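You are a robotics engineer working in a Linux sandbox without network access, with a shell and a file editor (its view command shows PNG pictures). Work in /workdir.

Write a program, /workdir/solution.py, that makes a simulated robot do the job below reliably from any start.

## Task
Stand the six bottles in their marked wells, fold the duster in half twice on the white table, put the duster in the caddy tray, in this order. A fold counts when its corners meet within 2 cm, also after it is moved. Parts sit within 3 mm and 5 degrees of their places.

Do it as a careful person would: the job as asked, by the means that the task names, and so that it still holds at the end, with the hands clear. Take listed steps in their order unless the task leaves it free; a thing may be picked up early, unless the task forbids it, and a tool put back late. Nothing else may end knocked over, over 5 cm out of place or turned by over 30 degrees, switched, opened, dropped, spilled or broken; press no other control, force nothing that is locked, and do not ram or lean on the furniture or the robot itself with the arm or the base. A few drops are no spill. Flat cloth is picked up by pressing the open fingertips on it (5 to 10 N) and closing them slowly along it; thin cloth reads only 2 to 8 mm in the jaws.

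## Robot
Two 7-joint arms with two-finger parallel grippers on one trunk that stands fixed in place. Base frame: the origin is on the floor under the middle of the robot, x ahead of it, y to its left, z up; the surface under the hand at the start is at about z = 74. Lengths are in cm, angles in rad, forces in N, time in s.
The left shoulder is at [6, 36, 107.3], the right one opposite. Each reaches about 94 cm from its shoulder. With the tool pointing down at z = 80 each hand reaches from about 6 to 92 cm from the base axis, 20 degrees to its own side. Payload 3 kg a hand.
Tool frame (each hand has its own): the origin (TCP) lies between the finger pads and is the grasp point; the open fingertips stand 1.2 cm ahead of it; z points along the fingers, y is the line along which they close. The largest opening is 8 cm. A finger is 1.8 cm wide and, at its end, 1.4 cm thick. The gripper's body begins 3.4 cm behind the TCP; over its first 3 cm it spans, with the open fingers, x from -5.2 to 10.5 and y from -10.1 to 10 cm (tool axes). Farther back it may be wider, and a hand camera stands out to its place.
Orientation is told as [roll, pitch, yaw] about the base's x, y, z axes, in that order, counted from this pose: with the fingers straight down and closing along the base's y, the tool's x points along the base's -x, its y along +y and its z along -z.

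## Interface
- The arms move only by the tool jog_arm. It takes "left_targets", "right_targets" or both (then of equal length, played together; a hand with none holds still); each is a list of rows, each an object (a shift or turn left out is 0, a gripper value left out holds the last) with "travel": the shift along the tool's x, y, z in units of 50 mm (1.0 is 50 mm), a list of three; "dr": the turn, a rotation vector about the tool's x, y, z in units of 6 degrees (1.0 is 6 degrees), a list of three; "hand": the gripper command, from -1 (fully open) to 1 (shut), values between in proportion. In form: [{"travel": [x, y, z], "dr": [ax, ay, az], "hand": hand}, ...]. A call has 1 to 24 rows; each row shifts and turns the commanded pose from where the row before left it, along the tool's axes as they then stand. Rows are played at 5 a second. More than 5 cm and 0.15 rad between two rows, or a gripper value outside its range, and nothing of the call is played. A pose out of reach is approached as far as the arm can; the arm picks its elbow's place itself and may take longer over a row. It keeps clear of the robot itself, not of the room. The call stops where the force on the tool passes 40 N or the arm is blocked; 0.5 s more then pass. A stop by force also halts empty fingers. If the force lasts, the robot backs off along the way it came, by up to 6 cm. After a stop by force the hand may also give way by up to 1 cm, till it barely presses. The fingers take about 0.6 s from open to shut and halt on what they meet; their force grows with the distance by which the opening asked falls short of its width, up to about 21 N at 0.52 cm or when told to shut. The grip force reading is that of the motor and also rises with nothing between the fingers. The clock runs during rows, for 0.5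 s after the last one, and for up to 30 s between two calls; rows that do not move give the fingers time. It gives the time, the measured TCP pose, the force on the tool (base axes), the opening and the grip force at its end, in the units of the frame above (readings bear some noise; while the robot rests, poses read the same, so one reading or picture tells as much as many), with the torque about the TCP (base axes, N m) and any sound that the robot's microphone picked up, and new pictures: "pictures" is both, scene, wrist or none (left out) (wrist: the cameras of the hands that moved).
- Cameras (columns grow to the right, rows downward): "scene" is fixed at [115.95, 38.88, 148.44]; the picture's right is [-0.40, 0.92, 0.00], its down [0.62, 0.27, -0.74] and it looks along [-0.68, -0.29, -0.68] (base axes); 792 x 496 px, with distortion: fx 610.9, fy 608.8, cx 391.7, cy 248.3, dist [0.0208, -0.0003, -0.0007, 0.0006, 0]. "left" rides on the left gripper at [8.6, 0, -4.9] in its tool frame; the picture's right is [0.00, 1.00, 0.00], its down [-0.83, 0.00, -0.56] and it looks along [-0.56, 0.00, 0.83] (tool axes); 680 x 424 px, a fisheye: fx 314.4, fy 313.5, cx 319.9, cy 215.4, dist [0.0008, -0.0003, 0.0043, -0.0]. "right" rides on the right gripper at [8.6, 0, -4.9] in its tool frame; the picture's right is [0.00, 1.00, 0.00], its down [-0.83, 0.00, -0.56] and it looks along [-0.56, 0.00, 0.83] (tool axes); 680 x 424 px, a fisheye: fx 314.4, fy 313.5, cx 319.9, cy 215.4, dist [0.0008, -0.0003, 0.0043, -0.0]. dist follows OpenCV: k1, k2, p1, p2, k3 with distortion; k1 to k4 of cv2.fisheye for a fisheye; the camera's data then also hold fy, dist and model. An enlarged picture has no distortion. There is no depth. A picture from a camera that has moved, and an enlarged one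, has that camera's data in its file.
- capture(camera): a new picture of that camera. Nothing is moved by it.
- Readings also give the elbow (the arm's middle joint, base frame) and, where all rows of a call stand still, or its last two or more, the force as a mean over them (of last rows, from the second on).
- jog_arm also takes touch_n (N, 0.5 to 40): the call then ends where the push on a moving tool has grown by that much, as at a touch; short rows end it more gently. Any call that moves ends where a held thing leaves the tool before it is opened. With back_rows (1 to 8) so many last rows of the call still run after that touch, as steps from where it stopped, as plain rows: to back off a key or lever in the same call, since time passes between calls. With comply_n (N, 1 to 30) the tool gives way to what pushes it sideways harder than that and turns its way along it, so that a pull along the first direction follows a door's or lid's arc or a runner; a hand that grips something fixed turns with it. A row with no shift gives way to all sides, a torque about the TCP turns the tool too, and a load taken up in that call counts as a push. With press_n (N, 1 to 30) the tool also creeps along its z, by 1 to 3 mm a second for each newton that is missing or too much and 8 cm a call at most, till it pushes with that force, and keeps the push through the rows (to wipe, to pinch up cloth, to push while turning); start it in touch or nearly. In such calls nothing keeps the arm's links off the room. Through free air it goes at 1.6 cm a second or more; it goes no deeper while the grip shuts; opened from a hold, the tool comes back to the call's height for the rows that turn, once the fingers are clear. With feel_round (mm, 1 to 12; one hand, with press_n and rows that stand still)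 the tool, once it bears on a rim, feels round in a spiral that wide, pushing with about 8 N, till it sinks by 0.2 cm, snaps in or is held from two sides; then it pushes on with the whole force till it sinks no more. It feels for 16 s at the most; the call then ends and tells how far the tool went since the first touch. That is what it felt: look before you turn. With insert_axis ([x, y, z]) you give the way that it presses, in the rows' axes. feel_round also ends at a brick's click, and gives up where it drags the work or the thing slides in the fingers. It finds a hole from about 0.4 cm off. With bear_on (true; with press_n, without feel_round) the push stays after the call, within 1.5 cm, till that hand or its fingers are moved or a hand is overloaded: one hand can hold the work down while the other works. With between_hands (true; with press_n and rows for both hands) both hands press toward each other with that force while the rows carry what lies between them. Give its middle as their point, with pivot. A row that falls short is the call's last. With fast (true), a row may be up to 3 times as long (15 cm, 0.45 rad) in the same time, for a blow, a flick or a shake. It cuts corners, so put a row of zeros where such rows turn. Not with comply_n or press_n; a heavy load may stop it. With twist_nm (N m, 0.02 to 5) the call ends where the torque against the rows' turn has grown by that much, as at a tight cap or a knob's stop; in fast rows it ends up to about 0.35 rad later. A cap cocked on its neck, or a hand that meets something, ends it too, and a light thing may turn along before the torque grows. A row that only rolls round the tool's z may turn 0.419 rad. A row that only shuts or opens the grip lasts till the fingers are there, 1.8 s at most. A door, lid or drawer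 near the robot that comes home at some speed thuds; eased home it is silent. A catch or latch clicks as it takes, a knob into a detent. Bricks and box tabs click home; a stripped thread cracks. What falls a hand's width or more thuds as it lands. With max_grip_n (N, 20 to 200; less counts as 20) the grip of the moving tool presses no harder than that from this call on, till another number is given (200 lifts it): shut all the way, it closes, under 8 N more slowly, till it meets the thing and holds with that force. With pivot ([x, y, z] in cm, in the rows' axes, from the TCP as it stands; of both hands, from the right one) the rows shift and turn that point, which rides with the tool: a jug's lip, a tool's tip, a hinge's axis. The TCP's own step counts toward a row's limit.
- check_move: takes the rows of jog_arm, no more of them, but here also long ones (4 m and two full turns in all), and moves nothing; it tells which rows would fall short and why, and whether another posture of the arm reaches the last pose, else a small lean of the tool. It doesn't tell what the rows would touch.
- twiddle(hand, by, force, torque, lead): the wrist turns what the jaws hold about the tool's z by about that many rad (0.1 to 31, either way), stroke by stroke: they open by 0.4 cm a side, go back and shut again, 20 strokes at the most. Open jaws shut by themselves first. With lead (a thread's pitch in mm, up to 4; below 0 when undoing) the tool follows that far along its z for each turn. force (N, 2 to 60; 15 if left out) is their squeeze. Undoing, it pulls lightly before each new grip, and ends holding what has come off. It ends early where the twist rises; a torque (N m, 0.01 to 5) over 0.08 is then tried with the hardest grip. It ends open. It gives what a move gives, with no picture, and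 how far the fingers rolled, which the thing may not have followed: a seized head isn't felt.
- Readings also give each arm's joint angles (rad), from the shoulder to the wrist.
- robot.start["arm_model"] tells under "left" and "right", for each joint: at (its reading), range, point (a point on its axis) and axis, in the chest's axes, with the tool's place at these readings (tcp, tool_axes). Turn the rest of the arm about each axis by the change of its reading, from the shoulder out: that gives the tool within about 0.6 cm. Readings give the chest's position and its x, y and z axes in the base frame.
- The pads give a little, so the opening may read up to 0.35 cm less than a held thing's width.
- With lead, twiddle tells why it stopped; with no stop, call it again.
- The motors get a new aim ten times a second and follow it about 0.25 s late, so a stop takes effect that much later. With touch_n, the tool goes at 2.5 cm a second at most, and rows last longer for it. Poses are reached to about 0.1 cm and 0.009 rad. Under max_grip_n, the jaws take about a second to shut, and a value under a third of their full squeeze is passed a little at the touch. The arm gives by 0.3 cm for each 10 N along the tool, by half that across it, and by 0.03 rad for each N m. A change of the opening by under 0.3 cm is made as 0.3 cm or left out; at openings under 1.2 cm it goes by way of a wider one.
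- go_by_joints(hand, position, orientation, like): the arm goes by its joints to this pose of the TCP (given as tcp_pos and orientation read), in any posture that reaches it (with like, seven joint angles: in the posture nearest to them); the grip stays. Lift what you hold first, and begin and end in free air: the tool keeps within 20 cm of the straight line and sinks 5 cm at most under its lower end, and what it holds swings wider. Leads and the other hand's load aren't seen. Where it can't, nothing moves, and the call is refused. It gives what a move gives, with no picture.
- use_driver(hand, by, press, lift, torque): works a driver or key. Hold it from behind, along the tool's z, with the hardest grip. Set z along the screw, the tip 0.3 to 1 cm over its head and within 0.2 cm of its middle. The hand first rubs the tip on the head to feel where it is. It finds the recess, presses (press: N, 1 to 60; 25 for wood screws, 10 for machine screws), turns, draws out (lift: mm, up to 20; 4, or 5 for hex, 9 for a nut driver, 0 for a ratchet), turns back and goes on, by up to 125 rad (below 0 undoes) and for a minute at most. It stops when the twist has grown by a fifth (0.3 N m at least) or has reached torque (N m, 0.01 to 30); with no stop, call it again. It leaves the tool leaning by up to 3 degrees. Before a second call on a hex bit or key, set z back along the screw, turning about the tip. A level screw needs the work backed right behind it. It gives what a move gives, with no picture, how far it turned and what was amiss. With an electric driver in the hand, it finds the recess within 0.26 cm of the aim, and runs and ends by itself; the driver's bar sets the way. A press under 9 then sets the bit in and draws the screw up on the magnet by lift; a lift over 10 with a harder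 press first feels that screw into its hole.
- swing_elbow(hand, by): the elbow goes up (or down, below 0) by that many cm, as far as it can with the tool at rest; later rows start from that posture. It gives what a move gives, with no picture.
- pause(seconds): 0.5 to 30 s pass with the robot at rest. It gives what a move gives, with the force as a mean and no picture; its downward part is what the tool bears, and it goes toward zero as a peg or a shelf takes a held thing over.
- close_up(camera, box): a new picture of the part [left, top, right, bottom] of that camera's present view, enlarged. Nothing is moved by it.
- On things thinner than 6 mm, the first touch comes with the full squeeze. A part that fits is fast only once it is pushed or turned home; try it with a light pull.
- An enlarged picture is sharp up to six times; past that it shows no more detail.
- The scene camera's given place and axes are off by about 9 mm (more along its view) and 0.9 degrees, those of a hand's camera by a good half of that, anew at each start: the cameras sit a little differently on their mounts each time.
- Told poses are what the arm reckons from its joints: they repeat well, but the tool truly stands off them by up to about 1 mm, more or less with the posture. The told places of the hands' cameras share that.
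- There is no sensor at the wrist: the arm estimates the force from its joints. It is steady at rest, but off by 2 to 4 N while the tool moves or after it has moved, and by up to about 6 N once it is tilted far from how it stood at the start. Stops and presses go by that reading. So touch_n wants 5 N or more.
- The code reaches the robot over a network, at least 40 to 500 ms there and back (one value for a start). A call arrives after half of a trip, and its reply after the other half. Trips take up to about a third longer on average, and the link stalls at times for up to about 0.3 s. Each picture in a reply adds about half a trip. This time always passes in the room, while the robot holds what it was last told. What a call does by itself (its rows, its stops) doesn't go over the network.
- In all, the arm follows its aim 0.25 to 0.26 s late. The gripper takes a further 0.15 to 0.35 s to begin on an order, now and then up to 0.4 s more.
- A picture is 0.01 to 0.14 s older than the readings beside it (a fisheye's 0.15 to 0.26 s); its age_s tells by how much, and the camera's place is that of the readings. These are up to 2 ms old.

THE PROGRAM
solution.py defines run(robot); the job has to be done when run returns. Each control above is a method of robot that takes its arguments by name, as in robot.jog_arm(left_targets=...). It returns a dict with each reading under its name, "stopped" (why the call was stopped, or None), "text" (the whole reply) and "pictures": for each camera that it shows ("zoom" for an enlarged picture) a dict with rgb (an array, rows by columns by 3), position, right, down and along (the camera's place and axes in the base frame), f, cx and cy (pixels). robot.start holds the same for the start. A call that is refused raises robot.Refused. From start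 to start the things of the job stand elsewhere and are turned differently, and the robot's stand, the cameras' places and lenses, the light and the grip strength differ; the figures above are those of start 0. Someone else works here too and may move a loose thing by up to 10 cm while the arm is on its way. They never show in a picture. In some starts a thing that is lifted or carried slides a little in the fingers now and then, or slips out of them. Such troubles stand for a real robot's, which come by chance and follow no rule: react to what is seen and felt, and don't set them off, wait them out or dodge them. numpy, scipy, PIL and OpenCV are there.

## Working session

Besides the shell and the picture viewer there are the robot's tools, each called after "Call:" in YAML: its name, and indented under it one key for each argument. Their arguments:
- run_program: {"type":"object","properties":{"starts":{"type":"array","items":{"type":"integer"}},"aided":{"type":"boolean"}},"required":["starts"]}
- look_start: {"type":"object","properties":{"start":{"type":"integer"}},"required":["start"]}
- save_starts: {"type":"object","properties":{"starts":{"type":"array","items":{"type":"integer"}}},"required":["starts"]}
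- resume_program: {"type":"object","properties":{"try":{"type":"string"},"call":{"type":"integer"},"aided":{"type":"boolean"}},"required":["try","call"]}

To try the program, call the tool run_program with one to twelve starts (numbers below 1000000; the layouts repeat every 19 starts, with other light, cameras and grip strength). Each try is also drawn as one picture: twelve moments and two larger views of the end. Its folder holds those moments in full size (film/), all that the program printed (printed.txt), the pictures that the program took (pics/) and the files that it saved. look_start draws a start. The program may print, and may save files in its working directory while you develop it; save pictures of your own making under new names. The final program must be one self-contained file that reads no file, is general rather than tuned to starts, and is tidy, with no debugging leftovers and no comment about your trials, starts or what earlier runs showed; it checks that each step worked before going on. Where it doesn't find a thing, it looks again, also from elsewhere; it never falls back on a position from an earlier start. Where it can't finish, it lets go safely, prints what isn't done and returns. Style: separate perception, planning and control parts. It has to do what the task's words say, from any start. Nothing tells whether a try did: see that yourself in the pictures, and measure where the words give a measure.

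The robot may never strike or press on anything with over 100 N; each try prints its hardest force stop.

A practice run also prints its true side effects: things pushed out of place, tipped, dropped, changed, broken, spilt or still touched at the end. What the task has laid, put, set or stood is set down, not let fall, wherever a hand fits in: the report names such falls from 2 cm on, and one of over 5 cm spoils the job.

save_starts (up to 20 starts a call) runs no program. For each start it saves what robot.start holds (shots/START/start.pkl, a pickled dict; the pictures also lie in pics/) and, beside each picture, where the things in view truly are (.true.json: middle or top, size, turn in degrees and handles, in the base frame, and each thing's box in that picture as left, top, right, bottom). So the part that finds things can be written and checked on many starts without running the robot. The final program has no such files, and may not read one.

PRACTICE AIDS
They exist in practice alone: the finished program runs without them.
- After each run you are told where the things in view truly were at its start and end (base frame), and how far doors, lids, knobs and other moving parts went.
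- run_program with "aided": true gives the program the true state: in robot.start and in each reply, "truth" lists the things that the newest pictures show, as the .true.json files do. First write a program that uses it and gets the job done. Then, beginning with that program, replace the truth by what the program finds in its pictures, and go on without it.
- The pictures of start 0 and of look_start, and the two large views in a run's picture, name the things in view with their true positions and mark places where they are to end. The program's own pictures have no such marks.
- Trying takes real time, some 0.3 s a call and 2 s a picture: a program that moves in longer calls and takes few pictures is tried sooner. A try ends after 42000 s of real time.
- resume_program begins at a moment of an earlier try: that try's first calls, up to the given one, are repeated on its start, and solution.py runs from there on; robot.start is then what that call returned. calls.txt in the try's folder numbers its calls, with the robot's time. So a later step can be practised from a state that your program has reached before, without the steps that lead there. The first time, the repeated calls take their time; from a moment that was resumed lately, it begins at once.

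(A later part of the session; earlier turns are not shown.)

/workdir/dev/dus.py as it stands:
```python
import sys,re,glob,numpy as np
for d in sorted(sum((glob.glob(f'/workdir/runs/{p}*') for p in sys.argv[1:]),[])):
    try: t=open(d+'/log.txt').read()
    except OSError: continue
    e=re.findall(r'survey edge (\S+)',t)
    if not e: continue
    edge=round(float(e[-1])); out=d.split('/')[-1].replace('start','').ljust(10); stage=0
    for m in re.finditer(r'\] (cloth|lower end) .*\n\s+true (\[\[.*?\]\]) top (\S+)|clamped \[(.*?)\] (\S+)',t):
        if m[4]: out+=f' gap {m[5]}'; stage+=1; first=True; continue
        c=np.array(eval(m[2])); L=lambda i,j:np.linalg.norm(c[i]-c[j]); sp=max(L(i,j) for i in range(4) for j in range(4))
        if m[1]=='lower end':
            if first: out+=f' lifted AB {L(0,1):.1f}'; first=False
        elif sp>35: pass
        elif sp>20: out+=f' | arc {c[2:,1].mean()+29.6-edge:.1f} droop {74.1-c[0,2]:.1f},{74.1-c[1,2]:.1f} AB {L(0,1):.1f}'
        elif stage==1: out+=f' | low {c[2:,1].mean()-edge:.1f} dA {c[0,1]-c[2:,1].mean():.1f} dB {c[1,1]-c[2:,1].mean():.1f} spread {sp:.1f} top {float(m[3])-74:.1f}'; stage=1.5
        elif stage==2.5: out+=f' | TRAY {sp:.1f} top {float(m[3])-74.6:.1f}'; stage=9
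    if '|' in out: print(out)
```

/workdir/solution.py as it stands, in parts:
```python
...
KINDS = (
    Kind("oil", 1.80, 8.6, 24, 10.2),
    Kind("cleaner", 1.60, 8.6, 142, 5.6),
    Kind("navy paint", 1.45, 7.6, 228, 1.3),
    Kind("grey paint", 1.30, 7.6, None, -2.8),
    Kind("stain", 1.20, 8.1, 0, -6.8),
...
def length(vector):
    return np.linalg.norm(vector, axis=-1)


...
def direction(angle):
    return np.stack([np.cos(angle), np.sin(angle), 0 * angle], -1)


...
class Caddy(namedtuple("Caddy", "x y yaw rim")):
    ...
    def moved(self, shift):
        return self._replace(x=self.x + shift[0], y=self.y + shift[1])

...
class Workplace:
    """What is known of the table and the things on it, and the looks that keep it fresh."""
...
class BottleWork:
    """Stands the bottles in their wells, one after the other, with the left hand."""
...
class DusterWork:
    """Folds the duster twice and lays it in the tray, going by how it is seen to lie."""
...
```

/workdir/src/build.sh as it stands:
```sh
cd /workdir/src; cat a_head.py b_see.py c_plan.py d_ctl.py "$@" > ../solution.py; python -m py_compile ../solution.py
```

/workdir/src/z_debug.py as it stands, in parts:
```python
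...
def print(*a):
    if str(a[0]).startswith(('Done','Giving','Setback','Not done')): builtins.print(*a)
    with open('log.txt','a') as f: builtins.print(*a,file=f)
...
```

View /workdir/runs/047_start118/film.png

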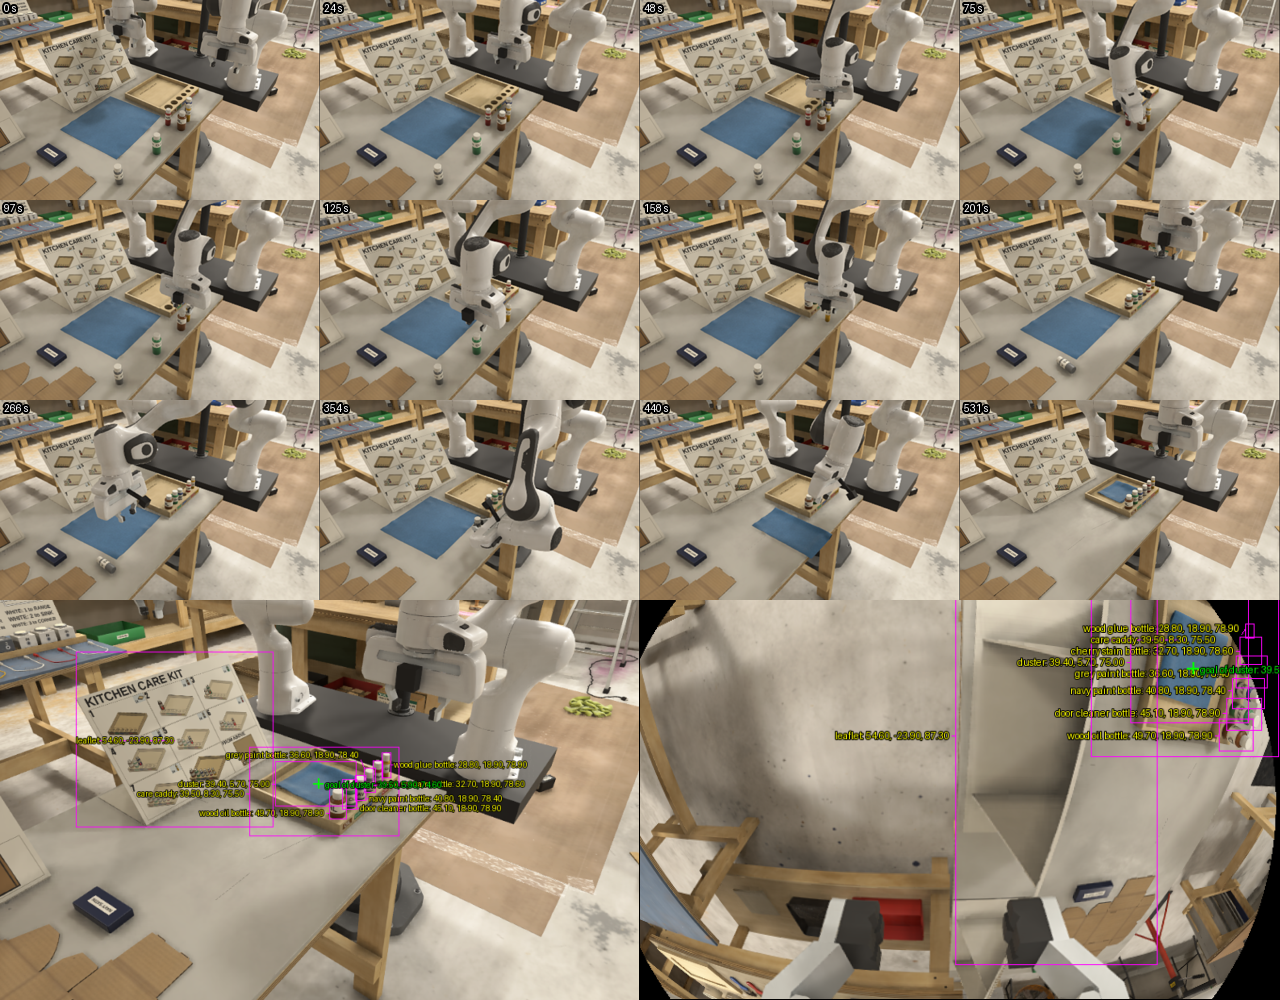

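```bash
cd /workdir && for s in 115 117 119; do echo == $s; grep -B3 -A2 "HIT\|lowered False" runs/047_start$s/log.txt | cut -c1-190; done; grep -h "held" runs/047_*/log.txt | awk '{print}' | grep -v "dtop \[ *-\?0\.[0-9]* \+-\?0\.[0-9]* \+-\?0\.[0-9]* *\]" | cut -c1-170
```

```text
== 115
[198] took cleaner [-1.31  0.03 -2.12] [2.76 0.1  5.45] 3.0 err [0.03 0.1  0.01] tilt 0
[198] inward [ -5.13 -14.1 ] to 20.6
[207] held dtop [ 0.08 -0.03 -0.11] dfoot [-0.13 -0.09 -0.  ] err [-0.01 -0.01  0.07] tilt 3 3.0
[211]   HIT [ 0.02 -0.03  1.59]
[217] rest left [ 50.    33.98 105.93] [0.082, -0.312, -0.033, 2.442, -0.016, 1.007, 0.056]
[217] set aside [68.   21.56 78.31] [0. 0. 1.]
== 117
[220] took grey paint [-0.97  0.08 -2.31] [1.32 0.06 4.94] 2.52 err [ 0.08 -0.07  0.05] tilt 0
[220] inward [ -5.13 -14.1 ] to 20.6
[229] held dtop [ 0.   -0.01  0.02] dfoot [ 0.01 -0.03  0.01] err [ 0.15 -0.01  0.07] tilt 1 2.52
[234]   HIT [0.01 0.07 1.51]
[241] rest left [ 50.    34.01 105.96] [0.375, -0.33, -0.316, 2.44, -0.117, 1.012, 0.136]
[241] set aside [68.   26.56 77.85] [0. 0. 1.]
== 119
[77] inward [ 0. -6.] to 9.1
[79] took stain [ 0.44 -0.03 -2.89] [-0.73 -0.02  5.12] 2.32 err [ 0.13 -0.11 -0.16] tilt 0
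[82] held dtop [0.   0.03 0.  ] dfoot [0.03 0.03 0.01] err [ 0.03 -0.04 -0.14] tilt 0 2.32
[90]   HIT [-0.01 -0.02  1.78]
[90] lowered False [-0.01 -0.02 -1.32]
[93] held dtop [0.07 0.02 1.03] dfoot [-0.09  0.01  1.01] err [ 0.01 -0.02 -0.02] tilt 1 2.24
[102] lowered True [ 0.04 -0.03 -2.33]
--
[199] took grey paint [-0.74 -0.02 -2.25] [ 1.54 -0.01  5.  ] 2.51 err [ 0.12 -0.15 -0.11] tilt 0
[199] inward [ -5.13 -14.1 ] to 20.6
[207] held dtop [ 0.01  0.05 -0.01] dfoot [-0.02  0.04  0.  ] err [ 0.13 -0.21 -0.07] tilt 0 2.51
[211]   HIT [0.08 0.02 1.51]
[216] rest left [ 50.08  33.99 105.9 ] [0.267, -0.318, -0.209, 2.44, -0.082, 1.007, 0.108]
[216] set aside [68.   31.41 77.69] [0. 0. 1.]
[182] held dtop [-0.01 -0.08  3.35] dfoot [-0.09  1.02  3.28] err [-0.11  0.    0.1 ] tilt 7 2.32
[151] held dtop [ 0.15 -0.02  3.48] dfoot [ 0.11 -0.09  3.48] err [-0.17  0.07  0.14] tilt 1 1.54
[215]   stop stopped in row 9 (left hand): the held thing left the tool; the commanded pose is now the  [83.43 14.53 83.83] [-1.1, -1.8, -0.7] 0.0
[215] SETBACK ('the hand lost what it held',) [(array([83.43, 14.53, 83.83]), [0.269, 0.967, 0.009, 1.276, -0.098, 0.602, 0.223], 0.0), (array([ 48.02, -37.96, 111.95]), 
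Setback: the hand lost what it held
[156] held dtop [-0.47 -0.01  3.7 ] dfoot [-1.24  0.2   3.65] err [ 0.22  0.05 -0.22] tilt 6 2.2
[195]   stop stopped in row 8 (left hand): the held thing left the tool; the commanded pose is now the  [85.8  17.85 82.7 ] [-2.0, 0.4, -0.6] 0.0
[195] SETBACK ('the hand lost what it held',) [(array([85.8 , 17.85, 82.7 ]), [0.428, 1.077, -0.304, 1.143, 0.335, 0.667, -0.023], 0.0), (array([ 47.93, -38.  , 112.01]),
Setback: the hand lost what it held
[93] held dtop [0.07 0.02 1.03] dfoot [-0.09  0.01  1.01] err [ 0.01 -0.02 -0.02] tilt 1 2.24
[81] held dtop [ 0.04 -0.01  3.41] dfoot [-0.09  0.19  3.4 ] err [-0.05 -0.01  0.21] tilt 1 1.52
```

```bash
cd /workdir && for f in x1 x2 x3 x4 x5 x6 x7 x_restore; do echo "== $f"; head -c 900 src/$f.py; echo; done; grep -l "examined" runs/0[34]*/log.txt | tr '\n' ' '; echo; grep -h "no longer" runs/0[34]*/log.txt | cut -c1-100 | sort | uniq -c | head
```

```text
== x1

def _run(robot):
    global GRIP_DEPTH
    arms,place=restore(robot,'032_start22'); place.survey(); work=BottleWork(arms,place)
    for kind,depth in ((KINDS[2],2.1),(KINDS[5],2.8),(KINDS[4],0.6)):
        GRIP_DEPTH=depth
        b=place.loose[kind]; grasp=Pose(b.top-depth*UP,hand_axes())
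        grasp=work.sight(kind,grasp); work.check_grip=lambda k:None
        bottle=work.take(kind,grasp); hand=arms.pose()
        well=place.caddy.well(kind); rim=holding_upright(bottle,hand,well,0.0)
        arms.travel(shifted(rim,8*UP+5.5*AHEAD),rim.place[2]+8)
        place.look(); print('lookout',_err(carried(bottle,hand,arms.pose())))
        arms.move(shifted(rim,8*UP),shifted(rim,UP))
        for off in ((0.3,0),(0,0.3),(-0.3,-0.15)):
            aim=shifted(rim,np.r_[off,0]); arms.move(shifted(aim,0.5*UP),step=1)
            arms.feel(shifted(aim,-0.6*UP),0.2); t=arms.state['time_s']
       
== x2

def _zoom(robot,arms,at,size=60):
    p=load_scene(robot)
    l=(np.array(at)-p['position'])@np.array([p['right'],p['down'],p['along']]).T; u,v=p['cx']+p['f']*l[0]/l[2],p['cy']+p['f']*l[1]/l[2]
    r=robot.close_up(camera='scene',box=[int(u-size*1.3),int(v-size*.8),int(u+size*1.3),int(v+size*.8)]); G['truth'].update(_truth(r))
def load_scene(robot):
    import json; return json.load(open(f'/workdir/runs/{RUN}/pics/000_scene.json'))
RUN='032_start37'
def _run(robot):
    arms,place=restore(robot,RUN); w=DusterWork(arms,place); table,edge=place.table,place.edge
    x,y=63.75,edge+0.4
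    w.clamp(x,y)
    tray = place.caddy.point(0, TRAY_MIDDLE)
    arms.move(fingertips_at(x, edge + 0.5, table + 4, 1.1), fingertips_at(x, edge, table + 11, 0.4), fingertips_at(x, edge - 2, table + 17), step=2.5)
    P=lambda ahead,height,lean=0.0: fingertips_at(tray[0] + ahead, tray[1], table + height, lean,
== x3
def _run(robot):
    arms=Arms(robot)
    arms.rest('right'); arms.rest('left')
    def check(name,*path):
        now=arms.pose(); rows=[]
        for g in path:
            rows.append({'travel':((g.place-now.place)@now.axes/5).tolist(),'dr':(np.degrees(turn_between(now.axes,g.axes))/6).tolist()}); now=g
        try: r=robot.check_move(left_targets=rows)
        except robot.Refused as e: print(name,'REFUSED',e); return
        print(name,{k:v for k,v in r.items() if k not in('truth',) and not k.startswith(('left_','right_','chest'))})
    P=lambda x,y,z,yaw,tilt:Pose(np.array([x,y,z],float),hand_axes(yaw,tilt,yaw))
    for y in (18.8,23.8):
        for t in (0,-0.15,-0.3):
            check(f'glue y{y} t{t}',P(34.3,y,92,0,t),P(28.8,y,92,0,t),P(28.8,y,80.4,0,t))
    for edge in (18,38):
      for x in (50,62,70,78):
        check(f'stand {edge} {x}',P(x,edge-6,95,QUARTER,0.3),P(x,edge-
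== x4
def _run(robot):
    rng=np.random.default_rng(int(robot.start['pictures']['scene']['f']*1000))
    arms=Arms(robot); place=Workplace(arms); arms.rest('right'); place.calibrate()
    work=BottleWork(arms,place); insert=work.insert; drops=[]
    def dropping():
        kind=work.bottle.kind
        if len(drops)>=2 or kind in drops or rng.random()>0.25+0.15*len(place.seated): return insert()
        drops.append(kind)
        foot=foot_of(work.bottle); share=rng.choice([0,0,0.3,0.6,0.9]); spot=foot+share*(place.caddy.well(kind)+5.5*AHEAD-foot)
        spot[1]=min(spot[1],place.edge-7)
        yaw=closing_yaw(work.hand); work.carry(standing(kind,spot),yaw)
        axis=turn(0.5*direction(np.array(rng.uniform(0,6.28))))@UP
        z=rng.uniform(4.5,7) if place.caddy.well(KINDS[0])[0]+9<spot[0] or spot[1]>place.caddy.y+21 else 10.5
        goal=Bottle(kind,at_height(spot,place.table+z)+kind.
== x5
def _run(robot):
    arms,place=restore(robot,'039_start30'); place.seated=set(KINDS[:5])
    work=BottleWork(arms,place)
    try: persist(work); print('Done')
    except Setback as s: print('Giving up',s)

== x6
def _run(robot):
    arms,place=restore(robot,'041_start3804'); place.seated=set(KINDS)
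    d=DusterWork(arms,place); table,edge=place.table,place.edge; x=63.95
    arms.rest()
    arms.travel(fingertips_at(x, edge + 8, table + 14, 0.8), table + 14, opening=7)
    print('joints',arms.state['left_joint angles'])
    for l in (1.3,1.45,1.57,1.75,1.9): print(l,arms.can_follow([fingertips_at(x,edge+6,table+.1,l),fingertips_at(x,edge+.45,table+.1,l)]))
    arms.move(fingertips_at(x, edge + 6, table + 0.1, 1.57)); arms.picture()
    print('joints',arms.state['left_joint angles'])
    arms.move(fingertips_at(x, edge+.45, table + 0.1, 1.57), step=1.5); arms.picture()
    for g in (4.5,3,1.8,0):
        arms.grip(g); arms.picture(); print(arms.gap(),_true_cloth())

== x7
def _run(robot):
    first=robot.start['time_s']<340
    arms,place=restore(robot,'043_start28' if first else '043_start9513')
    place.seated=set(KINDS)-({KINDS[3]} if first else set())
    try:
        if first: persist(BottleWork(arms,place))
        else: persist(DusterWork(arms,place))
        print('Done')
    except Setback as s: print('Giving up',s)

== x_restore

def restore(robot,run):
    import re
    txt=open(f'/workdir/runs/{run}/log.txt').read()
    m=re.search(r'mount \[(.*?)\] \[(.*?)\] \[(.*?)\]',txt); a,b,c=(np.array(g.split(),float) for g in m.groups())
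    arms=Arms(robot); place=Workplace(arms)
    place.mount=np.r_[a,b/100]; place.caddy=Caddy(*c); place.table=c[3]-3
    place.edge=float(re.findall(r'survey edge (\S+)',txt)[-1])
    return arms,place

runs/039_start22/log.txt runs/039_start24/log.txt runs/039_start26/log.txt runs/039_start30/log.txt runs/039_start35/log.txt runs/040_start30/log.txt runs/041_start24/log.txt runs/043_start19003/log.txt runs/043_start9513/log.txt runs/044_start28/log.txt runs/046_start108/log.txt runs/046_start111/log.txt runs/047_start113/log.txt runs/047_start118/log.txt 
      1 Giving up the navy paint bottle is no longer where it was
      1 Setback: the grey paint bottle is no longer where it was
      4 Setback: the navy paint bottle is no longer where it was
      1 [334] SETBACK ('the navy paint bottle is no longer where it was',) [(array([38.17, 33.36, 90.47]), [
      1 [371] SETBACK ('the navy paint bottle is no longer where it was',) [(array([38.19, 33.46, 90.48]), [
      1 [398] SETBACK ('the grey paint bottle is no longer where it was',) [(array([ 48.51, -18.71,  91.12])
      1 [408] SETBACK ('the navy paint bottle is no longer where it was',) [(array([38.18, 33.41, 90.49]), [
      1 [95] SETBACK ('the navy paint bottle is no longer where it was',) [(array([38.14, 33.27, 90.48]), [0
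```

```bash
cd /workdir && cat > src/x8.py <<'EOF'

_whole=_run
def _run(robot):
    rng=np.random.default_rng(int(robot.start['pictures']['scene']['f']*1000))
    once=set(); n=rng.integers(0,6)
    def off(lo=1.5,hi=10): return rng.uniform(lo,hi)*direction(np.array(rng.uniform(0,6.28)))
    survey,insert,first=Workplace.survey,BottleWork.insert,DusterWork.fold_first
    def survey2(s):
        survey(s)
        if 'b' not in once:
            once.add('b')
            for i in rng.choice(6,2,replace=False):
                b=s.loose[KINDS[i]]
                while True:
                    d=off(); t=b.top+d
                    if s.edge-11<t[1]<s.edge-2 and 30<t[0]<89 and all(length((t-o.top)[:2])>4.5 for o in s.loose.values() if o is not b): break
                s.loose[b.kind]=b._replace(top=t); print('FAKE bottle',b.kind.name,d)
    def insert2(w):
        if 'c' not in once and len(w.place.seated)==n:
            once.add('c'); d=off(1,9); c=w.place.caddy.moved(d); w.place.caddy=c._replace(yaw=c.yaw+rng.uniform(-.15,.15)); print('FAKE caddy',n,d,w.place.caddy.yaw)
        return insert(w)
    def first2(w,cloth):
        if 'd' not in once:
            once.add('d'); d=off(); d[1]=abs(d[1]); print('FAKE duster',d); cloth=cloth._replace(points=cloth.points+d)
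        return first(w,cloth)
    Workplace.survey,BottleWork.insert,DusterWork.fold_first=survey2,insert2,first2
    _whole(robot)
EOF
sh src/build.sh z_debug.py x8.py && python -c "import solution" && tail -3 solution.py
```

```text
        return first(w,cloth)
    Workplace.survey,BottleWork.insert,DusterWork.fold_first=survey2,insert2,first2
    _whole(robot)
```

Call:
run_program:
  starts: [123,124,125,126,127,128,129,130]
  aided: true

```text
start 123: the program ran to its end; ended at 450 s after 205 calls; force stops 0; side effects: none; picture: runs/048_start123/film.png
truly, at the start (base frame, cm): wood oil bottle middle [68.9, 19.7, 78.3], turned 131.0 degrees; door cleaner bottle middle [57.7, 18.7, 78.3], turned 80.0 degrees; navy paint bottle middle [34.9, 24.3, 77.8], turned 104.0 degrees; grey paint bottle middle [83.5, 20.7, 77.8], turned 9.0 degrees; cherry stain bottle middle [75.0, 22.3, 78.0], turned 157.0 degrees; wood glue bottle middle [52.5, 24.0, 78.3], turned -169.0 degrees; duster middle [69.3, -2.4, 74.1], its own corners [[83.7, 12.6, 74.1], [54.4, 12.0, 74.2], [54.7, -17.7, 74.1], [84.5, -17.0, 74.2]], 100% lying open; white table top [84.0, -6.0, 74.0], turned -180.0 degrees; caddy tray top [39.5, 0.8, 74.6], turned -180.0 degrees; leaflet middle [53.1, -28.0, 87.3], turned -176.0 degrees; care caddy middle [39.5, 3.3, 75.5], turned -180.0 degrees
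truly, at the end (base frame, cm): wood oil bottle middle [49.7, 13.7, 78.9], turned 124.0 degrees; door cleaner bottle middle [45.0, 13.8, 78.9], turned 79.0 degrees; navy paint bottle middle [40.7, 13.8, 78.4], turned 103.0 degrees; grey paint bottle middle [36.7, 13.8, 78.4], turned 10.0 degrees; cherry stain bottle middle [32.7, 13.8, 78.6], turned 157.0 degrees; wood glue bottle middle [28.8, 13.8, 78.9], turned -169.0 degrees; duster middle [39.5, 0.9, 74.9], its own corners [[46.6, 8.2, 75.0], [46.0, 8.1, 75.3], [45.8, 8.1, 74.7], [46.6, 8.1, 74.8]], 26% lying open; white table top [84.0, -6.0, 74.0], turned -180.0 degrees; caddy tray top [39.5, 0.8, 74.6], turned 180.0 degrees; leaflet middle [53.1, -28.0, 87.3], turned -176.0 degrees; care caddy middle [39.5, 3.3, 75.5], turned 180.0 degrees
truly, parts that move: brown mailer right inner wall turns from 90 (shut) to 0 (open) degrees: 0 at the start, 0 to 0 on the way, 0 at the end; brown mailer right wall top turns from 90 (shut) to 0 (open) degrees: 0 at the start, 0 to 0 on the way, 0 at the end; brown mailer right front ear turns from 90 (shut) to 0 (open) degrees: -0 at the start, -0 to -0 on the way, -0 at the end; brown mailer right outer wall turns from 90 (shut) to 0 (open) degrees: -0 at the start, -0 to -0 on the way, -0 at the end; brown mailer right back ear turns from 90 (shut) to 0 (open) degrees: 0 at the start, 0 to 0 on the way, 0 at the end; brown mailer right lid wing turns from 90 (shut) to 0 (open) degrees: 0 at the start, 0 to 0 on the way, 0 at the end
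Setback: the duster is no longer where it was
Done: the bottles stand in their wells and the folded duster lies in the tray.

start 124: the program ran to its end; ended at 452 s after 207 calls; force stops 0; side effects: none; picture: runs/048_start124/film.png
truly, at the start (base frame, cm): wood oil bottle middle [54.4, 22.4, 78.3], turned -165.0 degrees; door cleaner bottle middle [72.7, 24.2, 78.3], turned -46.0 degrees; navy paint bottle middle [42.8, 24.2, 77.8], turned -32.0 degrees; grey paint bottle middle [88.8, 24.2, 77.8], turned 18.0 degrees; cherry stain bottle middle [63.9, 19.5, 78.0], turned 109.0 degrees; wood glue bottle middle [49.0, 23.1, 78.3], turned 174.0 degrees; duster middle [72.7, 0.3, 74.1], its own corners [[85.8, 16.4, 74.1], [56.7, 13.5, 74.2], [59.3, -16.0, 74.1], [89.0, -13.1, 74.2]], 100% lying open; white table top [84.0, -6.0, 74.0], turned -180.0 degrees; caddy tray top [39.5, 0.9, 74.6], turned -180.0 degrees; leaflet middle [56.7, -26.2, 87.3], turned -176.0 degrees; care caddy middle [39.5, 3.3, 75.5], turned -180.0 degrees
truly, at the end (base frame, cm): wood oil bottle middle [49.6, 13.8, 78.9], turned -165.0 degrees; door cleaner bottle middle [45.0, 13.8, 78.9], turned -47.0 degrees; navy paint bottle middle [40.7, 13.8, 78.4], turned -33.0 degrees; grey paint bottle middle [36.7, 13.8, 78.4], turned 19.0 degrees; cherry stain bottle middle [32.6, 13.8, 78.6], turned 108.0 degrees; wood glue bottle middle [28.7, 13.8, 78.9], turned 173.0 degrees; duster middle [39.9, 1.0, 75.0], its own corners [[47.0, 8.4, 74.9], [46.9, 8.3, 75.3], [46.1, 8.1, 74.7], [47.2, 7.6, 74.7]], 26% lying open; white table top [84.0, -6.0, 74.0], turned -180.0 degrees; caddy tray top [39.5, 0.9, 74.6], turned -180.0 degrees; leaflet middle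 [56.7, -26.2, 87.3], turned -176.0 degrees; care caddy middle [39.5, 3.3, 75.5], turned -180.0 degrees
truly, parts that move: brown mailer right inner wall turns from 90 (shut) to 0 (open) degrees: 0 at the start, 0 to 0 on the way, 0 at the end; brown mailer right wall top turns from 90 (shut) to 0 (open) degrees: 0 at the start, 0 to 0 on the way, 0 at the end; brown mailer right front ear turns from 90 (shut) to 0 (open) degrees: -0 at the start, -0 to -0 on the way, -0 at the end; brown mailer right outer wall turns from 90 (shut) to 0 (open) degrees: -0 at the start, -0 to -0 on the way, -0 at the end; brown mailer right back ear turns from 90 (shut) to 0 (open) degrees: 0 at the start, 0 to 0 on the way, 0 at the end; brown mailer front wall turns from 90 (shut) to 0 (open) degrees: 0 at the start, 0 to 0 on the way, 0 at the end; brown mailer right lid wing turns from 90 (shut) to 0 (open) degrees: 0 at the start, 0 to 0 on the way, 0 at the end
Setback: the duster is no longer where it was
Done: the bottles stand in their wells and the folded duster lies in the tray.

start 125: the program ran to its end; ended at 443 s after 221 calls; force stops 0; side effects: none; picture: runs/048_start125/film.png
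truly, at the start (base frame, cm): wood oil bottle middle [56.6, 15.1, 78.3], turned -170.0 degrees; door cleaner bottle middle [75.6, 9.4, 78.3], turned 102.0 degrees; navy paint bottle middle [40.8, 13.0, 77.8], turned 106.0 degrees; grey paint bottle middle [88.4, 8.9, 77.8], turned 64.0 degrees; cherry stain bottle middle [61.9, 11.5, 78.0], turned -32.0 degrees; wood glue bottle middle [49.0, 10.0, 78.3], turned 178.0 degrees; duster middle [73.0, -10.3, 74.1], its own corners [[89.1, 2.8, 74.1], [60.0, 5.9, 74.2], [56.6, -23.6, 74.1], [86.2, -26.7, 74.2]], 100% lying open; white table top [84.0, -16.0, 74.0], turned -180.0 degrees; caddy tray top [39.5, -9.1, 74.6], turned -180.0 degrees; leaflet middle [55.9, -39.7, 87.3], turned -179.0 degrees; care caddy middle [39.5, -6.7, 75.5], turned -180.0 degrees
truly, at the end (base frame, cm): wood oil bottle middle [49.6, 3.8, 78.9], turned -168.0 degrees; door cleaner bottle middle [45.0, 3.7, 78.9], turned 101.0 degrees; navy paint bottle middle [40.7, 3.8, 78.4], turned 106.0 degrees; grey paint bottle middle [36.6, 3.8, 78.4], turned 62.0 degrees; cherry stain bottle middle [32.6, 3.8, 78.6], turned -34.0 degrees; wood glue bottle middle [28.7, 3.8, 78.9], turned 179.0 degrees; duster middle [39.0, -8.9, 75.0], its own corners [[46.2, -1.7, 74.9], [45.9, -1.9, 75.1], [45.4, -1.5, 74.7], [46.1, -2.0, 74.7]], 26% lying open; white table top [84.0, -16.0, 74.0], turned -180.0 degrees; caddy tray top [39.5, -9.1, 74.6], turned -180.0 degrees; leaflet middle [55.9, -39.7, 87.3], turned -179.0 degrees
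truly, parts that move: brown mailer right inner wall turns from 90 (shut) to 0 (open) degrees: 0 at the start, 0 to 0 on the way, 0 at the end; brown mailer right wall top turns from 90 (shut) to 0 (open) degrees: 0 at the start, 0 to 0 on the way, 0 at the end; brown mailer right front ear turns from 90 (shut) to 0 (open) degrees: -0 at the start, -0 to -0 on the way, -0 at the end; brown mailer right outer wall turns from 90 (shut) to 0 (open) degrees: -0 at the start, -0 to -0 on the way, -0 at the end; brown mailer right back ear turns from 90 (shut) to 0 (open) degrees: 0 at the start, 0 to 0 on the way, 0 at the end; brown mailer front wall turns from 90 (shut) to 0 (open) degrees: 0 at the start, 0 to 0 on the way, 0 at the end; brown mailer right lid wing turns from 90 (shut) to 0 (open) degrees: 0 at the start, 0 to 0 on the way, 0 at the end
Setback: the duster is no longer where it was
Done: the bottles stand in their wells and the folded duster lies in the tray.

start 126: the program ran to its end; ended at 476 s after 234 calls; force stops 0; side effects: none; picture: runs/048_start126/film.png
truly, at the start (base frame, cm): wood oil bottle middle [69.5, 11.6, 78.3], turned -85.0 degrees; door cleaner bottle middle [40.8, 10.9, 78.3], turned -34.0 degrees; navy paint bottle middle [26.0, 13.3, 77.8], turned -81.0 degrees; grey paint bottle middle [78.2, 13.1, 77.8], turned 18.0 degrees; cherry stain bottle middle [55.5, 12.4, 78.0], turned 68.0 degrees; wood glue bottle middle [50.5, 14.0, 78.3], turned -167.0 degrees; duster middle [74.6, -8.9, 74.1], its own corners [[88.7, 6.3, 74.1], [59.4, 5.3, 74.2], [60.3, -24.4, 74.1], [90.0, -23.3, 74.2]], 100% lying open; white table top [84.0, -16.0, 74.0], turned -180.0 degrees; caddy tray top [39.5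, -9.1, 74.6], turned -180.0 degrees; leaflet middle [46.5, -38.5, 87.3], turned -177.0 degrees; care caddy middle [39.5, -6.7, 75.5], turned -180.0 degrees
truly, at the end (base frame, cm): wood oil bottle middle [49.6, 3.8, 78.9], turned -84.0 degrees; door cleaner bottle middle [45.0, 3.8, 78.9], turned 146.0 degrees; navy paint bottle middle [40.8, 3.8, 78.4], turned -79.0 degrees; grey paint bottle middle [36.7, 3.8, 78.4], turned 15.0 degrees; cherry stain bottle middle [32.7, 3.8, 78.6], turned 68.0 degrees; wood glue bottle middle [28.7, 3.8, 78.9], turned -168.0 degrees; duster middle [39.4, -9.3, 75.0], its own corners [[47.1, -2.6, 74.9], [47.0, -2.8, 75.3], [45.9, -2.4, 74.7], [47.0, -3.3, 74.8]], 26% lying open; white table top [84.0, -16.0, 74.0], turned -180.0 degrees; caddy tray top [39.5, -9.1, 74.6], turned -180.0 degrees; leaflet middle [46.5, -38.5, 87.3], turned -177.0 degrees
truly, parts that move: brown mailer right inner wall turns from 90 (shut) to 0 (open) degrees: 0 at the start, 0 to 0 on the way, 0 at the end; brown mailer right wall top turns from 90 (shut) to 0 (open) degrees: 0 at the start, 0 to 0 on the way, 0 at the end; brown mailer right front ear turns from 90 (shut) to 0 (open) degrees: -0 at the start, -0 to -0 on the way, -0 at the end; brown mailer right outer wall turns from 90 (shut) to 0 (open) degrees: -0 at the start, -0 to -0 on the way, -0 at the end; brown mailer right back ear turns from 90 (shut) to 0 (open) degrees: 0 at the start, 0 to 0 on the way, 0 at the end; brown mailer right lid wing turns from 90 (shut) to 0 (open) degrees: 0 at the start, 0 to 0 on the way, 0 at the end
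Setback: the hand lost what it held
Setback: the duster is no longer where it was
Done: the bottles stand in their wells and the folded duster lies in the tray.

start 127: the program ran to its end; ended at 438 s after 214 calls; force stops 0; side effects: none; picture: runs/048_start127/film.png
truly, at the start (base frame, cm): wood oil bottle middle [58.8, 18.7, 78.3], turned 179.0 degrees; door cleaner bottle middle [92.1, 19.3, 78.3], turned 148.0 degrees; navy paint bottle middle [33.8, 21.6, 77.8], turned -68.0 degrees; grey paint bottle middle [68.8, 22.1, 77.8], turned 62.0 degrees; cherry stain bottle middle [75.9, 22.3, 78.0], turned -144.0 degrees; wood glue bottle middle [40.8, 22.3, 78.3], turned 156.0 degrees; duster middle [71.9, -1.3, 74.1], its own corners [[88.2, 11.6, 74.1], [59.1, 15.0, 74.2], [55.3, -14.4, 74.1], [84.9, -17.9, 74.2]], 100% lying open; white table top [84.0, -6.0, 74.0], turned -180.0 degrees; caddy tray top [39.5, 0.8, 74.6], turned -180.0 degrees; leaflet middle [50.7, -27.3, 87.3], turned -177.0 degrees; care caddy middle [39.5, 3.3, 75.5], turned -180.0 degrees
truly, at the end (base frame, cm): wood oil bottle middle [49.7, 13.7, 78.9], turned 179.0 degrees; door cleaner bottle middle [45.1, 13.8, 78.9], turned 146.0 degrees; navy paint bottle middle [40.8, 13.8, 78.4], turned 22.0 degrees; grey paint bottle middle [36.6, 13.8, 78.4], turned 62.0 degrees; cherry stain bottle middle [32.6, 13.8, 78.6], turned -145.0 degrees; wood glue bottle middle [28.7, 13.8, 78.9], turned -146.0 degrees; duster middle [39.4, 0.8, 75.0], its own corners [[46.7, 8.1, 74.9], [46.5, 8.0, 75.2], [46.1, 7.5, 74.7], [46.7, 7.2, 74.7]], 27% lying open; white table top [84.0, -6.0, 74.0], turned -180.0 degrees; caddy tray top [39.5, 0.9, 74.6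], turned -180.0 degrees; leaflet middle [50.7, -27.3, 87.3], turned -177.0 degrees; care caddy middle [39.5, 3.3, 75.5], turned -180.0 degrees
truly, parts that move: brown mailer right inner wall turns from 90 (shut) to 0 (open) degrees: 0 at the start, 0 to 0 on the way, 0 at the end; brown mailer right wall top turns from 90 (shut) to 0 (open) degrees: 0 at the start, 0 to 0 on the way, 0 at the end; brown mailer right front ear turns from 90 (shut) to 0 (open) degrees: -0 at the start, -0 to -0 on the way, -0 at the end; brown mailer right outer wall turns from 90 (shut) to 0 (open) degrees: -0 at the start, -0 to -0 on the way, -0 at the end; brown mailer right back ear turns from 90 (shut) to 0 (open) degrees: 0 at the start, 0 to 0 on the way, 0 at the end; brown mailer front wall turns from 90 (shut) to 0 (open) degrees: 0 at the start, 0 to 0 on the way, 0 at the end; brown mailer right lid wing turns from 90 (shut) to 0 (open) degrees: 0 at the start, 0 to 0 on the way, 0 at the end
Setback: the duster is no longer where it was
Done: the bottles stand in their wells and the folded duster lies in the tray.

start 128: the program ran to its end; ended at 428 s after 211 calls; force stops 0; side effects: none; picture: runs/048_start128/film.png
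truly, at the start (base frame, cm): wood oil bottle middle [63.6, 22.1, 78.3], turned 143.0 degrees; door cleaner bottle middle [73.8, 19.8, 78.3], turned -166.0 degrees; navy paint bottle middle [36.5, 23.2, 77.8], turned 143.0 degrees; grey paint bottle middle [88.9, 16.2, 77.8], turned 62.0 degrees; cherry stain bottle middle [42.4, 19.6, 78.0], turned -120.0 degrees; wood glue bottle middle [56.0, 19.0, 78.3], turned -178.0 degrees; duster middle [71.7, -0.3, 74.1], its own corners [[88.5, 11.8, 74.1], [59.6, 16.6, 74.2], [54.6, -12.7, 74.1], [84.0, -17.4, 74.2]], 100% lying open; white table top [84.0, -6.0, 74.0], turned -180.0 degrees; caddy tray top [39.5, 0.8, 74.6], turned -180.0 degrees; leaflet middle [56.1, -26.9, 87.3], turned 174.0 degrees; care caddy middle [39.5, 3.3, 75.5], turned -180.0 degrees
truly, at the end (base frame, cm): wood oil bottle middle [49.6, 13.7, 78.9], turned 144.0 degrees; door cleaner bottle middle [45.1, 13.8, 78.9], turned -167.0 degrees; navy paint bottle middle [40.7, 13.7, 78.4], turned 144.0 degrees; grey paint bottle middle [36.6, 13.8, 78.4], turned 63.0 degrees; cherry stain bottle middle [32.6, 13.8, 78.6], turned -134.0 degrees; wood glue bottle middle [28.7, 13.7, 78.9], turned -177.0 degrees; duster middle [39.0, 0.8, 75.0], its own corners [[46.5, 7.5, 75.0], [46.2, 7.5, 75.3], [45.8, 7.9, 74.7], [46.2, 7.5, 74.8]], 26% lying open; white table top [84.0, -6.0, 74.0], turned -180.0 degrees; caddy tray top [39.5, 0.8, 74.6], turned -180.0 degrees; leaflet middle [56.1, -26.9, 87.3], turned 174.0 degrees; care caddy middle [39.5, 3.3, 75.5], turned -180.0 degrees
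truly, parts that move: brown mailer right inner wall turns from 90 (shut) to 0 (open) degrees: 0 at the start, 0 to 0 on the way, 0 at the end; brown mailer right wall top turns from 90 (shut) to 0 (open) degrees: 0 at the start, 0 to 0 on the way, 0 at the end; brown mailer right front ear turns from 90 (shut) to 0 (open) degrees: -0 at the start, -0 to -0 on the way, -0 at the end; brown mailer right outer wall turns from 90 (shut) to 0 (open) degrees: -0 at the start, -0 to -0 on the way, -0 at the end; brown mailer right back ear turns from 90 (shut) to 0 (open) degrees: 0 at the start, 0 to 0 on the way, 0 at the end; brown mailer right lid wing turns from 90 (shut) to 0 (open) degrees: 0 at the start, 0 to 0 on the way, 0 at the end; brown mailer front wall turns from 90 (shut) to 0 (open) degrees: 0 at the start, 0 to 0 on the way, 0 at the end
Setback: the duster is no longer where it was
Done: the bottles stand in their wells and the folded duster lies in the tray.

start 129: the program ran to its end; ended at 480 s after 195 calls; force stops 0; side effects: none; picture: runs/048_start129/film.png
truly, at the start (base frame, cm): wood oil bottle middle [55.5, 15.2, 78.3], turned 144.0 degrees; door cleaner bottle middle [69.9, 11.8, 78.3], turned 178.0 degrees; navy paint bottle middle [44.4, 13.8, 77.8], turned 106.0 degrees; grey paint bottle middle [81.7, 12.7, 77.8], turned -19.0 degrees; cherry stain bottle middle [57.4, 9.0, 78.0], turned 132.0 degrees; wood glue bottle middle [48.9, 14.4, 78.3], turned -177.0 degrees; duster middle [72.5, -10.7, 74.1], its own corners [[85.7, 5.3, 74.1], [56.6, 2.6, 74.2], [59.0, -27.0, 74.1], [88.7, -24.2, 74.2]], 100% lying open; white table top [84.0, -16.0, 74.0], turned -180.0 degrees; caddy tray top [39.5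, -9.1, 74.6], turned -180.0 degrees; leaflet middle [53.7, -37.7, 87.3], turned -176.0 degrees; care caddy middle [39.5, -6.7, 75.5], turned -180.0 degrees
truly, at the end (base frame, cm): wood oil bottle middle [49.6, 3.9, 78.9], turned 145.0 degrees; door cleaner bottle middle [45.0, 3.8, 78.9], turned 178.0 degrees; navy paint bottle middle [40.8, 3.8, 78.4], turned 110.0 degrees; grey paint bottle middle [36.7, 3.8, 78.4], turned 101.0 degrees; cherry stain bottle middle [32.7, 3.7, 78.6], turned 146.0 degrees; wood glue bottle middle [28.8, 3.8, 78.9], turned -176.0 degrees; duster middle [39.7, -9.2, 75.0], its own corners [[47.2, -2.3, 74.9], [47.1, -2.4, 75.3], [46.1, -2.2, 74.7], [47.2, -3.0, 74.8]], 25% lying open; white table top [84.0, -16.0, 74.0], turned -180.0 degrees; caddy tray top [39.5, -9.1, 74.6], turned -180.0 degrees; leaflet middle [53.7, -37.7, 87.3], turned -176.0 degrees
truly, parts that move: brown mailer right inner wall turns from 90 (shut) to 0 (open) degrees: 0 at the start, 0 to 0 on the way, 0 at the end; brown mailer right wall top turns from 90 (shut) to 0 (open) degrees: 0 at the start, 0 to 0 on the way, 0 at the end; brown mailer right front ear turns from 90 (shut) to 0 (open) degrees: -0 at the start, -0 to -0 on the way, -0 at the end; brown mailer right outer wall turns from 90 (shut) to 0 (open) degrees: -0 at the start, -0 to -0 on the way, -0 at the end; brown mailer right back ear turns from 90 (shut) to 0 (open) degrees: 0 at the start, 0 to 0 on the way, 0 at the end; brown mailer right lid wing turns from 90 (shut) to 0 (open) degrees: 0 at the start, 0 to 0 on the way, 0 at the end
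Setback: the duster is no longer where it was
Done: the bottles stand in their wells and the folded duster lies in the tray.

start 130: the program ran to its end; ended at 450 s after 214 calls; force stops 0; side effects: none; picture: runs/048_start130/film.png
truly, at the start (base frame, cm): wood oil bottle middle [71.5, 15.7, 78.3], turned 26.0 degrees; door cleaner bottle middle [88.6, 4.6, 78.3], turned -74.0 degrees; navy paint bottle middle [29.8, 15.8, 77.8], turned -5.0 degrees; grey paint bottle middle [83.3, 19.5, 77.8], turned -73.0 degrees; cherry stain bottle middle [65.8, 19.6, 78.0], turned 34.0 degrees; wood glue bottle middle [43.6, 15.7, 78.3], turned -173.0 degrees; duster middle [72.0, -5.6, 74.1], its own corners [[87.6, 7.7, 74.9], [58.8, 10.4, 74.2], [55.7, -19.1, 74.1], [85.4, -21.9, 74.2]], 100% lying open; white table top [84.0, -11.0, 74.0], turned -180.0 degrees; caddy tray top [39.5, -4.2, 74.6], turned -180.0 degrees; leaflet middle [47.9, -31.9, 87.3], turned -178.0 degrees; care caddy middle [39.5, -1.7, 75.5], turned -180.0 degrees
truly, at the end (base frame, cm): wood oil bottle middle [49.6, 8.8, 78.9], turned 27.0 degrees; door cleaner bottle middle [45.1, 8.8, 78.9], turned -75.0 degrees; navy paint bottle middle [40.8, 8.8, 78.4], turned -7.0 degrees; grey paint bottle middle [36.6, 8.8, 78.4], turned -88.0 degrees; cherry stain bottle middle [32.6, 8.8, 78.6], turned 34.0 degrees; wood glue bottle middle [28.8, 8.8, 78.9], turned 170.0 degrees; duster middle [39.9, -3.9, 75.0], its own corners [[46.8, 3.6, 74.9], [46.7, 3.5, 75.2], [45.9, 3.4, 74.7], [47.0, 2.7, 74.7]], 26% lying open; white table top [84.0, -11.0, 74.0], turned -180.0 degrees; caddy tray top [39.5, -4.2, 74.6], turned -180.0 degrees; leaflet middle [47.9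, -31.9, 87.3], turned -178.0 degrees
truly, parts that move: brown mailer right inner wall turns from 90 (shut) to 0 (open) degrees: 0 at the start, 0 to 0 on the way, 0 at the end; brown mailer right wall top turns from 90 (shut) to 0 (open) degrees: 0 at the start, 0 to 0 on the way, 0 at the end; brown mailer right front ear turns from 90 (shut) to 0 (open) degrees: -0 at the start, -0 to -0 on the way, -0 at the end; brown mailer right outer wall turns from 90 (shut) to 0 (open) degrees: -0 at the start, -0 to -0 on the way, -0 at the end; brown mailer right back ear turns from 90 (shut) to 0 (open) degrees: 0 at the start, 0 to 0 on the way, 0 at the end; brown mailer right lid wing turns from 90 (shut) to 0 (open) degrees: 0 at the start, 0 to 0 on the way, 0 at the end
Setback: the duster is no longer where it was
Done: the bottles stand in their wells and the folded duster lies in the tray.
```

```bash
cd /workdir && for s in 123 124 125 126 127 128 129 130; do echo == $s; grep "FAKE\|examined\|HIT\|lowered False\|stop\|wells" runs/048_start$s/log.txt | cut -c1-130; done; python dev/dus.py 048 | cut -c1-12,100-
```

```text
== 123
FAKE bottle glue [-2.13 -3.49  0.  ]
FAKE bottle navy paint [ 7.   -1.18  0.  ]
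[60] examined navy paint [34.98 24.32 77.82] [0. 0. 1.] err [0.08 0.02 0.02] tilt 0
FAKE caddy 1 [-2.99 -0.15  0.  ] -0.11761560883241057
[152] examined glue [52.65 24.05 78.32] [0. 0. 1.] err [0.15 0.05 0.02] tilt 0
[242]   HIT [ 0.03 -0.01  3.45]
[288] wells 6 [39.6   3.34  0.   77.02]
FAKE duster [-6.86  3.89  0.  ]
[396] wells 6 [39.59  3.34  0.   77.02]
[440] wells 6 [39.56  3.33  0.   77.02]
Done: the bottles stand in their wells and the folded duster lies in the tray.
== 124
FAKE bottle navy paint [ 0.48 -5.33  0.  ]
FAKE bottle cleaner [-1.25 -1.53  0.  ]
[62] examined navy paint [42.73 24.22 77.83] [0. 0. 1.] err [-0.07  0.02  0.03] tilt 0
[244]   HIT [ 0.07 -0.03  1.49]
FAKE caddy 5 [ 1.25 -1.48  0.  ] 0.05445410956362168
[274] wells 5 [39.36  3.36  0.   77.03]
[296] wells 6 [39.36  3.36  0.   77.03]
FAKE duster [-0.58  5.67  0.  ]
[403] wells 6 [39.34  3.36  0.   77.03]
[443] wells 6 [39.38  3.36  0.   77.03]
Done: the bottles stand in their wells and the folded duster lies in the tray.
== 125
FAKE bottle cleaner [-0.08 -2.11  0.  ]
FAKE bottle grey paint [-7.7   5.55  0.  ]
[81] examined grey paint [88.36  9.   77.75] [0. 0. 1.] err [-0.04  0.1  -0.05] tilt 0
FAKE caddy 3 [5.   1.21 0.  ] -0.06751385937817378
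[197] examined cleaner [75.5   9.55 78.25] [0. 0. 1.] err [-0.1   0.15 -0.05] tilt 0
[254]   HIT [-0.01 -0.01  1.49]
[292] wells 6 [39.36 -6.58  0.   76.95]
FAKE duster [-2.07  6.18  0.  ]
[398] wells 6 [39.37 -6.58  0.   76.95]
[436] wells 6 [39.35 -6.65  0.   76.95]
Done: the bottles stand in their wells and the folded duster lies in the tray.
== 126
FAKE bottle grey paint [ 3.29 -5.02  0.  ]
FAKE bottle oil [2.96 4.21 0.  ]
FAKE caddy 0 [ 2.5  -6.26  0.  ] -0.1327725410692367
[144]   stop stopped in row 4 (left hand): the held thing left the tool; the commanded pose is now the  [40.68  9.75 91.83] [0.0, 
[180] wells 3 [39.43 -6.76 -0.   77.  ]
[206] examined cleaner [41.67 15.85 75.6 ] [0.21 0.98 0.  ] err [-0.03 -0.05 -0.  ] tilt 90
[239]   HIT [ 0.03 -0.06  1.41]
[334] wells 6 [39.36 -6.8  -0.   77.  ]
FAKE duster [-5.23  0.01  0.  ]
[433] wells 6 [39.35 -6.8  -0.   77.  ]
[469] wells 6 [39.34 -6.84 -0.   77.  ]
Done: the bottles stand in their wells and the folded duster lies in the tray.
== 127
FAKE bottle glue [-2.13 -3.49  0.  ]
FAKE bottle navy paint [5.86 2.57 0.  ]
FAKE caddy 1 [ 6.18 -1.04  0.  ] -0.07073463198637019
[127] examined glue [40.87 22.43 78.32] [0. 0. 1.] err [0.07 0.13 0.02] tilt 0
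[254]   HIT [ 0.06 -0.03  1.52]
[292] wells 6 [39.6   3.35  0.   77.02]
FAKE duster [4.74 3.38 0.  ]
[391] wells 6 [39.55  3.36  0.   77.02]
[429] wells 6 [39.57  3.36  0.   77.02]
Done: the bottles stand in their wells and the folded duster lies in the tray.
== 128
FAKE bottle stain [2.22 5.82 0.  ]
FAKE bottle navy paint [-3.14 -3.23  0.  ]
[56] examined navy paint [36.63 23.2  77.79] [0. 0. 1.] err [ 0.13 -0.   -0.01] tilt 0
FAKE caddy 4 [ 3.93 -6.17  0.  ] 0.14178920982121723
[190] wells 4 [39.44  3.28 -0.   76.99]
[231]   HIT [0.02 0.01 1.48]
[270] wells 6 [39.47  3.27 -0.   76.99]
FAKE duster [-0.36  6.24  0.  ]
[376] wells 6 [39.44  3.29 -0.   76.99]
[418] wells 6 [39.42  3.31 -0.   76.99]
Done: the bottles stand in their wells and the folded duster lies in the tray.
== 129
FAKE bottle oil [ 7.08 -0.65  0.  ]
FAKE bottle navy paint [-6.42 -4.58  0.  ]
[68] examined navy paint [44.47 13.88 77.8 ] [0. 0. 1.] err [ 0.07  0.08 -0.  ] tilt 0
FAKE caddy 4 [ 6.84 -2.97  0.  ] -0.03148142876787944
[237] wells 4 [39.61 -6.59  0.01 77.  ]
[302] wells 6 [39.59 -6.6   0.01 77.  ]
FAKE duster [-0.09  1.54  0.  ]
[427] wells 6 [39.59 -6.64  0.01 77.  ]
[472] wells 6 [39.58 -6.61  0.01 77.  ]
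Done: the bottles stand in their wells and the folded duster lies in the tray.
== 130
FAKE bottle navy paint [4.63 1.7  0.  ]
FAKE bottle oil [ 5.48 -0.59  0.  ]
[58] examined navy paint [29.74 15.79 77.76] [0. 0. 1.] err [-0.06 -0.01 -0.04] tilt 0
FAKE caddy 0 [2.72 4.71 0.  ] 0.10243051482738105
[249]   HIT [-0.01 -0.06  1.59]
[295] wells 6 [39.4  -1.67  0.   76.96]
FAKE duster [-5.9   2.74  0.  ]
[401] wells 6 [39.38 -1.71  0.   76.96]
[441] wells 6 [39.4  -1.67  0.   76.96]
Done: the bottles stand in their wells and the folded duster lies in the tray.
048_123    |.5 top 2.2 gap 0.49 | TRAY 0.9 top 1.6
048_124    | 0.8 top 1.8 gap 0.45 | TRAY 1.2 top 2.4
048_125    |.8 top 2.4 gap 0.42 | TRAY 0.9 top 1.6
048_126    | 1.1 top 2.6 gap 0.41 | TRAY 1.4 top 2.2
048_127    |0.7 top 1.3 gap 0.44 | TRAY 1.0 top 1.9
048_128    | 0.7 top 1.5 gap 0.66 | TRAY 0.9 top 1.4
048_129    | 0.8 top 1.7 gap 0.42 | TRAY 1.4 top 2.1
048_130    | 0.7 top 1.6 gap 0.43 | TRAY 1.3 top 2.2
```

```bash
cd /workdir && grep -B3 -A3 "HIT" runs/048_start123/log.txt | cut -c1-170; sh src/build.sh && python -c "import solution" && python -m pyflakes solution.py 2>&1 | head; grep -n "truth\|open(\|debug\|TODO\|trial" solution.py; awk 'length>100' solution.py | wc -l; md5sum solution.py; cp solution.py tmp/final_candidate.py
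python - <<'EOF'
import numpy as np
r=np.random.default_rng(7); lay=r.permutation(19)
print([int(19*r.integers(3000,50000)+l) for l in lay], lay)
EOF
```

```text
[228] inward [ -2.08 -11.82] to 20.1
[231] took oil [-0.05  0.15 -2.86] [0.04 0.06 5.74] 2.26 err [0.23 0.15 0.02] tilt 1
[235] held dtop [ 0.25 -0.04  3.44] dfoot [0.12 0.25 3.44] err [0.06 0.12 0.11] tilt 2 2.26
[242]   HIT [ 0.03 -0.01  3.45]
[250] lowered True [ 0.12 -0.04 -1.91]
[256] sight stain (array([75.14, 22.46, 79.67]), 'yaw', 0.0, 'z', array([-0.15, -0.  , -0.99])) err [0.14 0.16 0.07] tilt 0
[263] inward [ -8.5  -14.72] to 20.4
python3.13: No module named pyflakes
0
aad41ed95b1d62253d59a44aa2f1e6cb  solution.py
[362055, 305648, 699493, 284585, 941482, 454443, 483980, 507553, 577201, 551273, 511940, 945989, 778245, 764863, 682344, 612613, 361534, 940148, 473339] [10 14  8  3 13  1 12  6  0  7  4 17  5 18 16 15  2  9 11]
```

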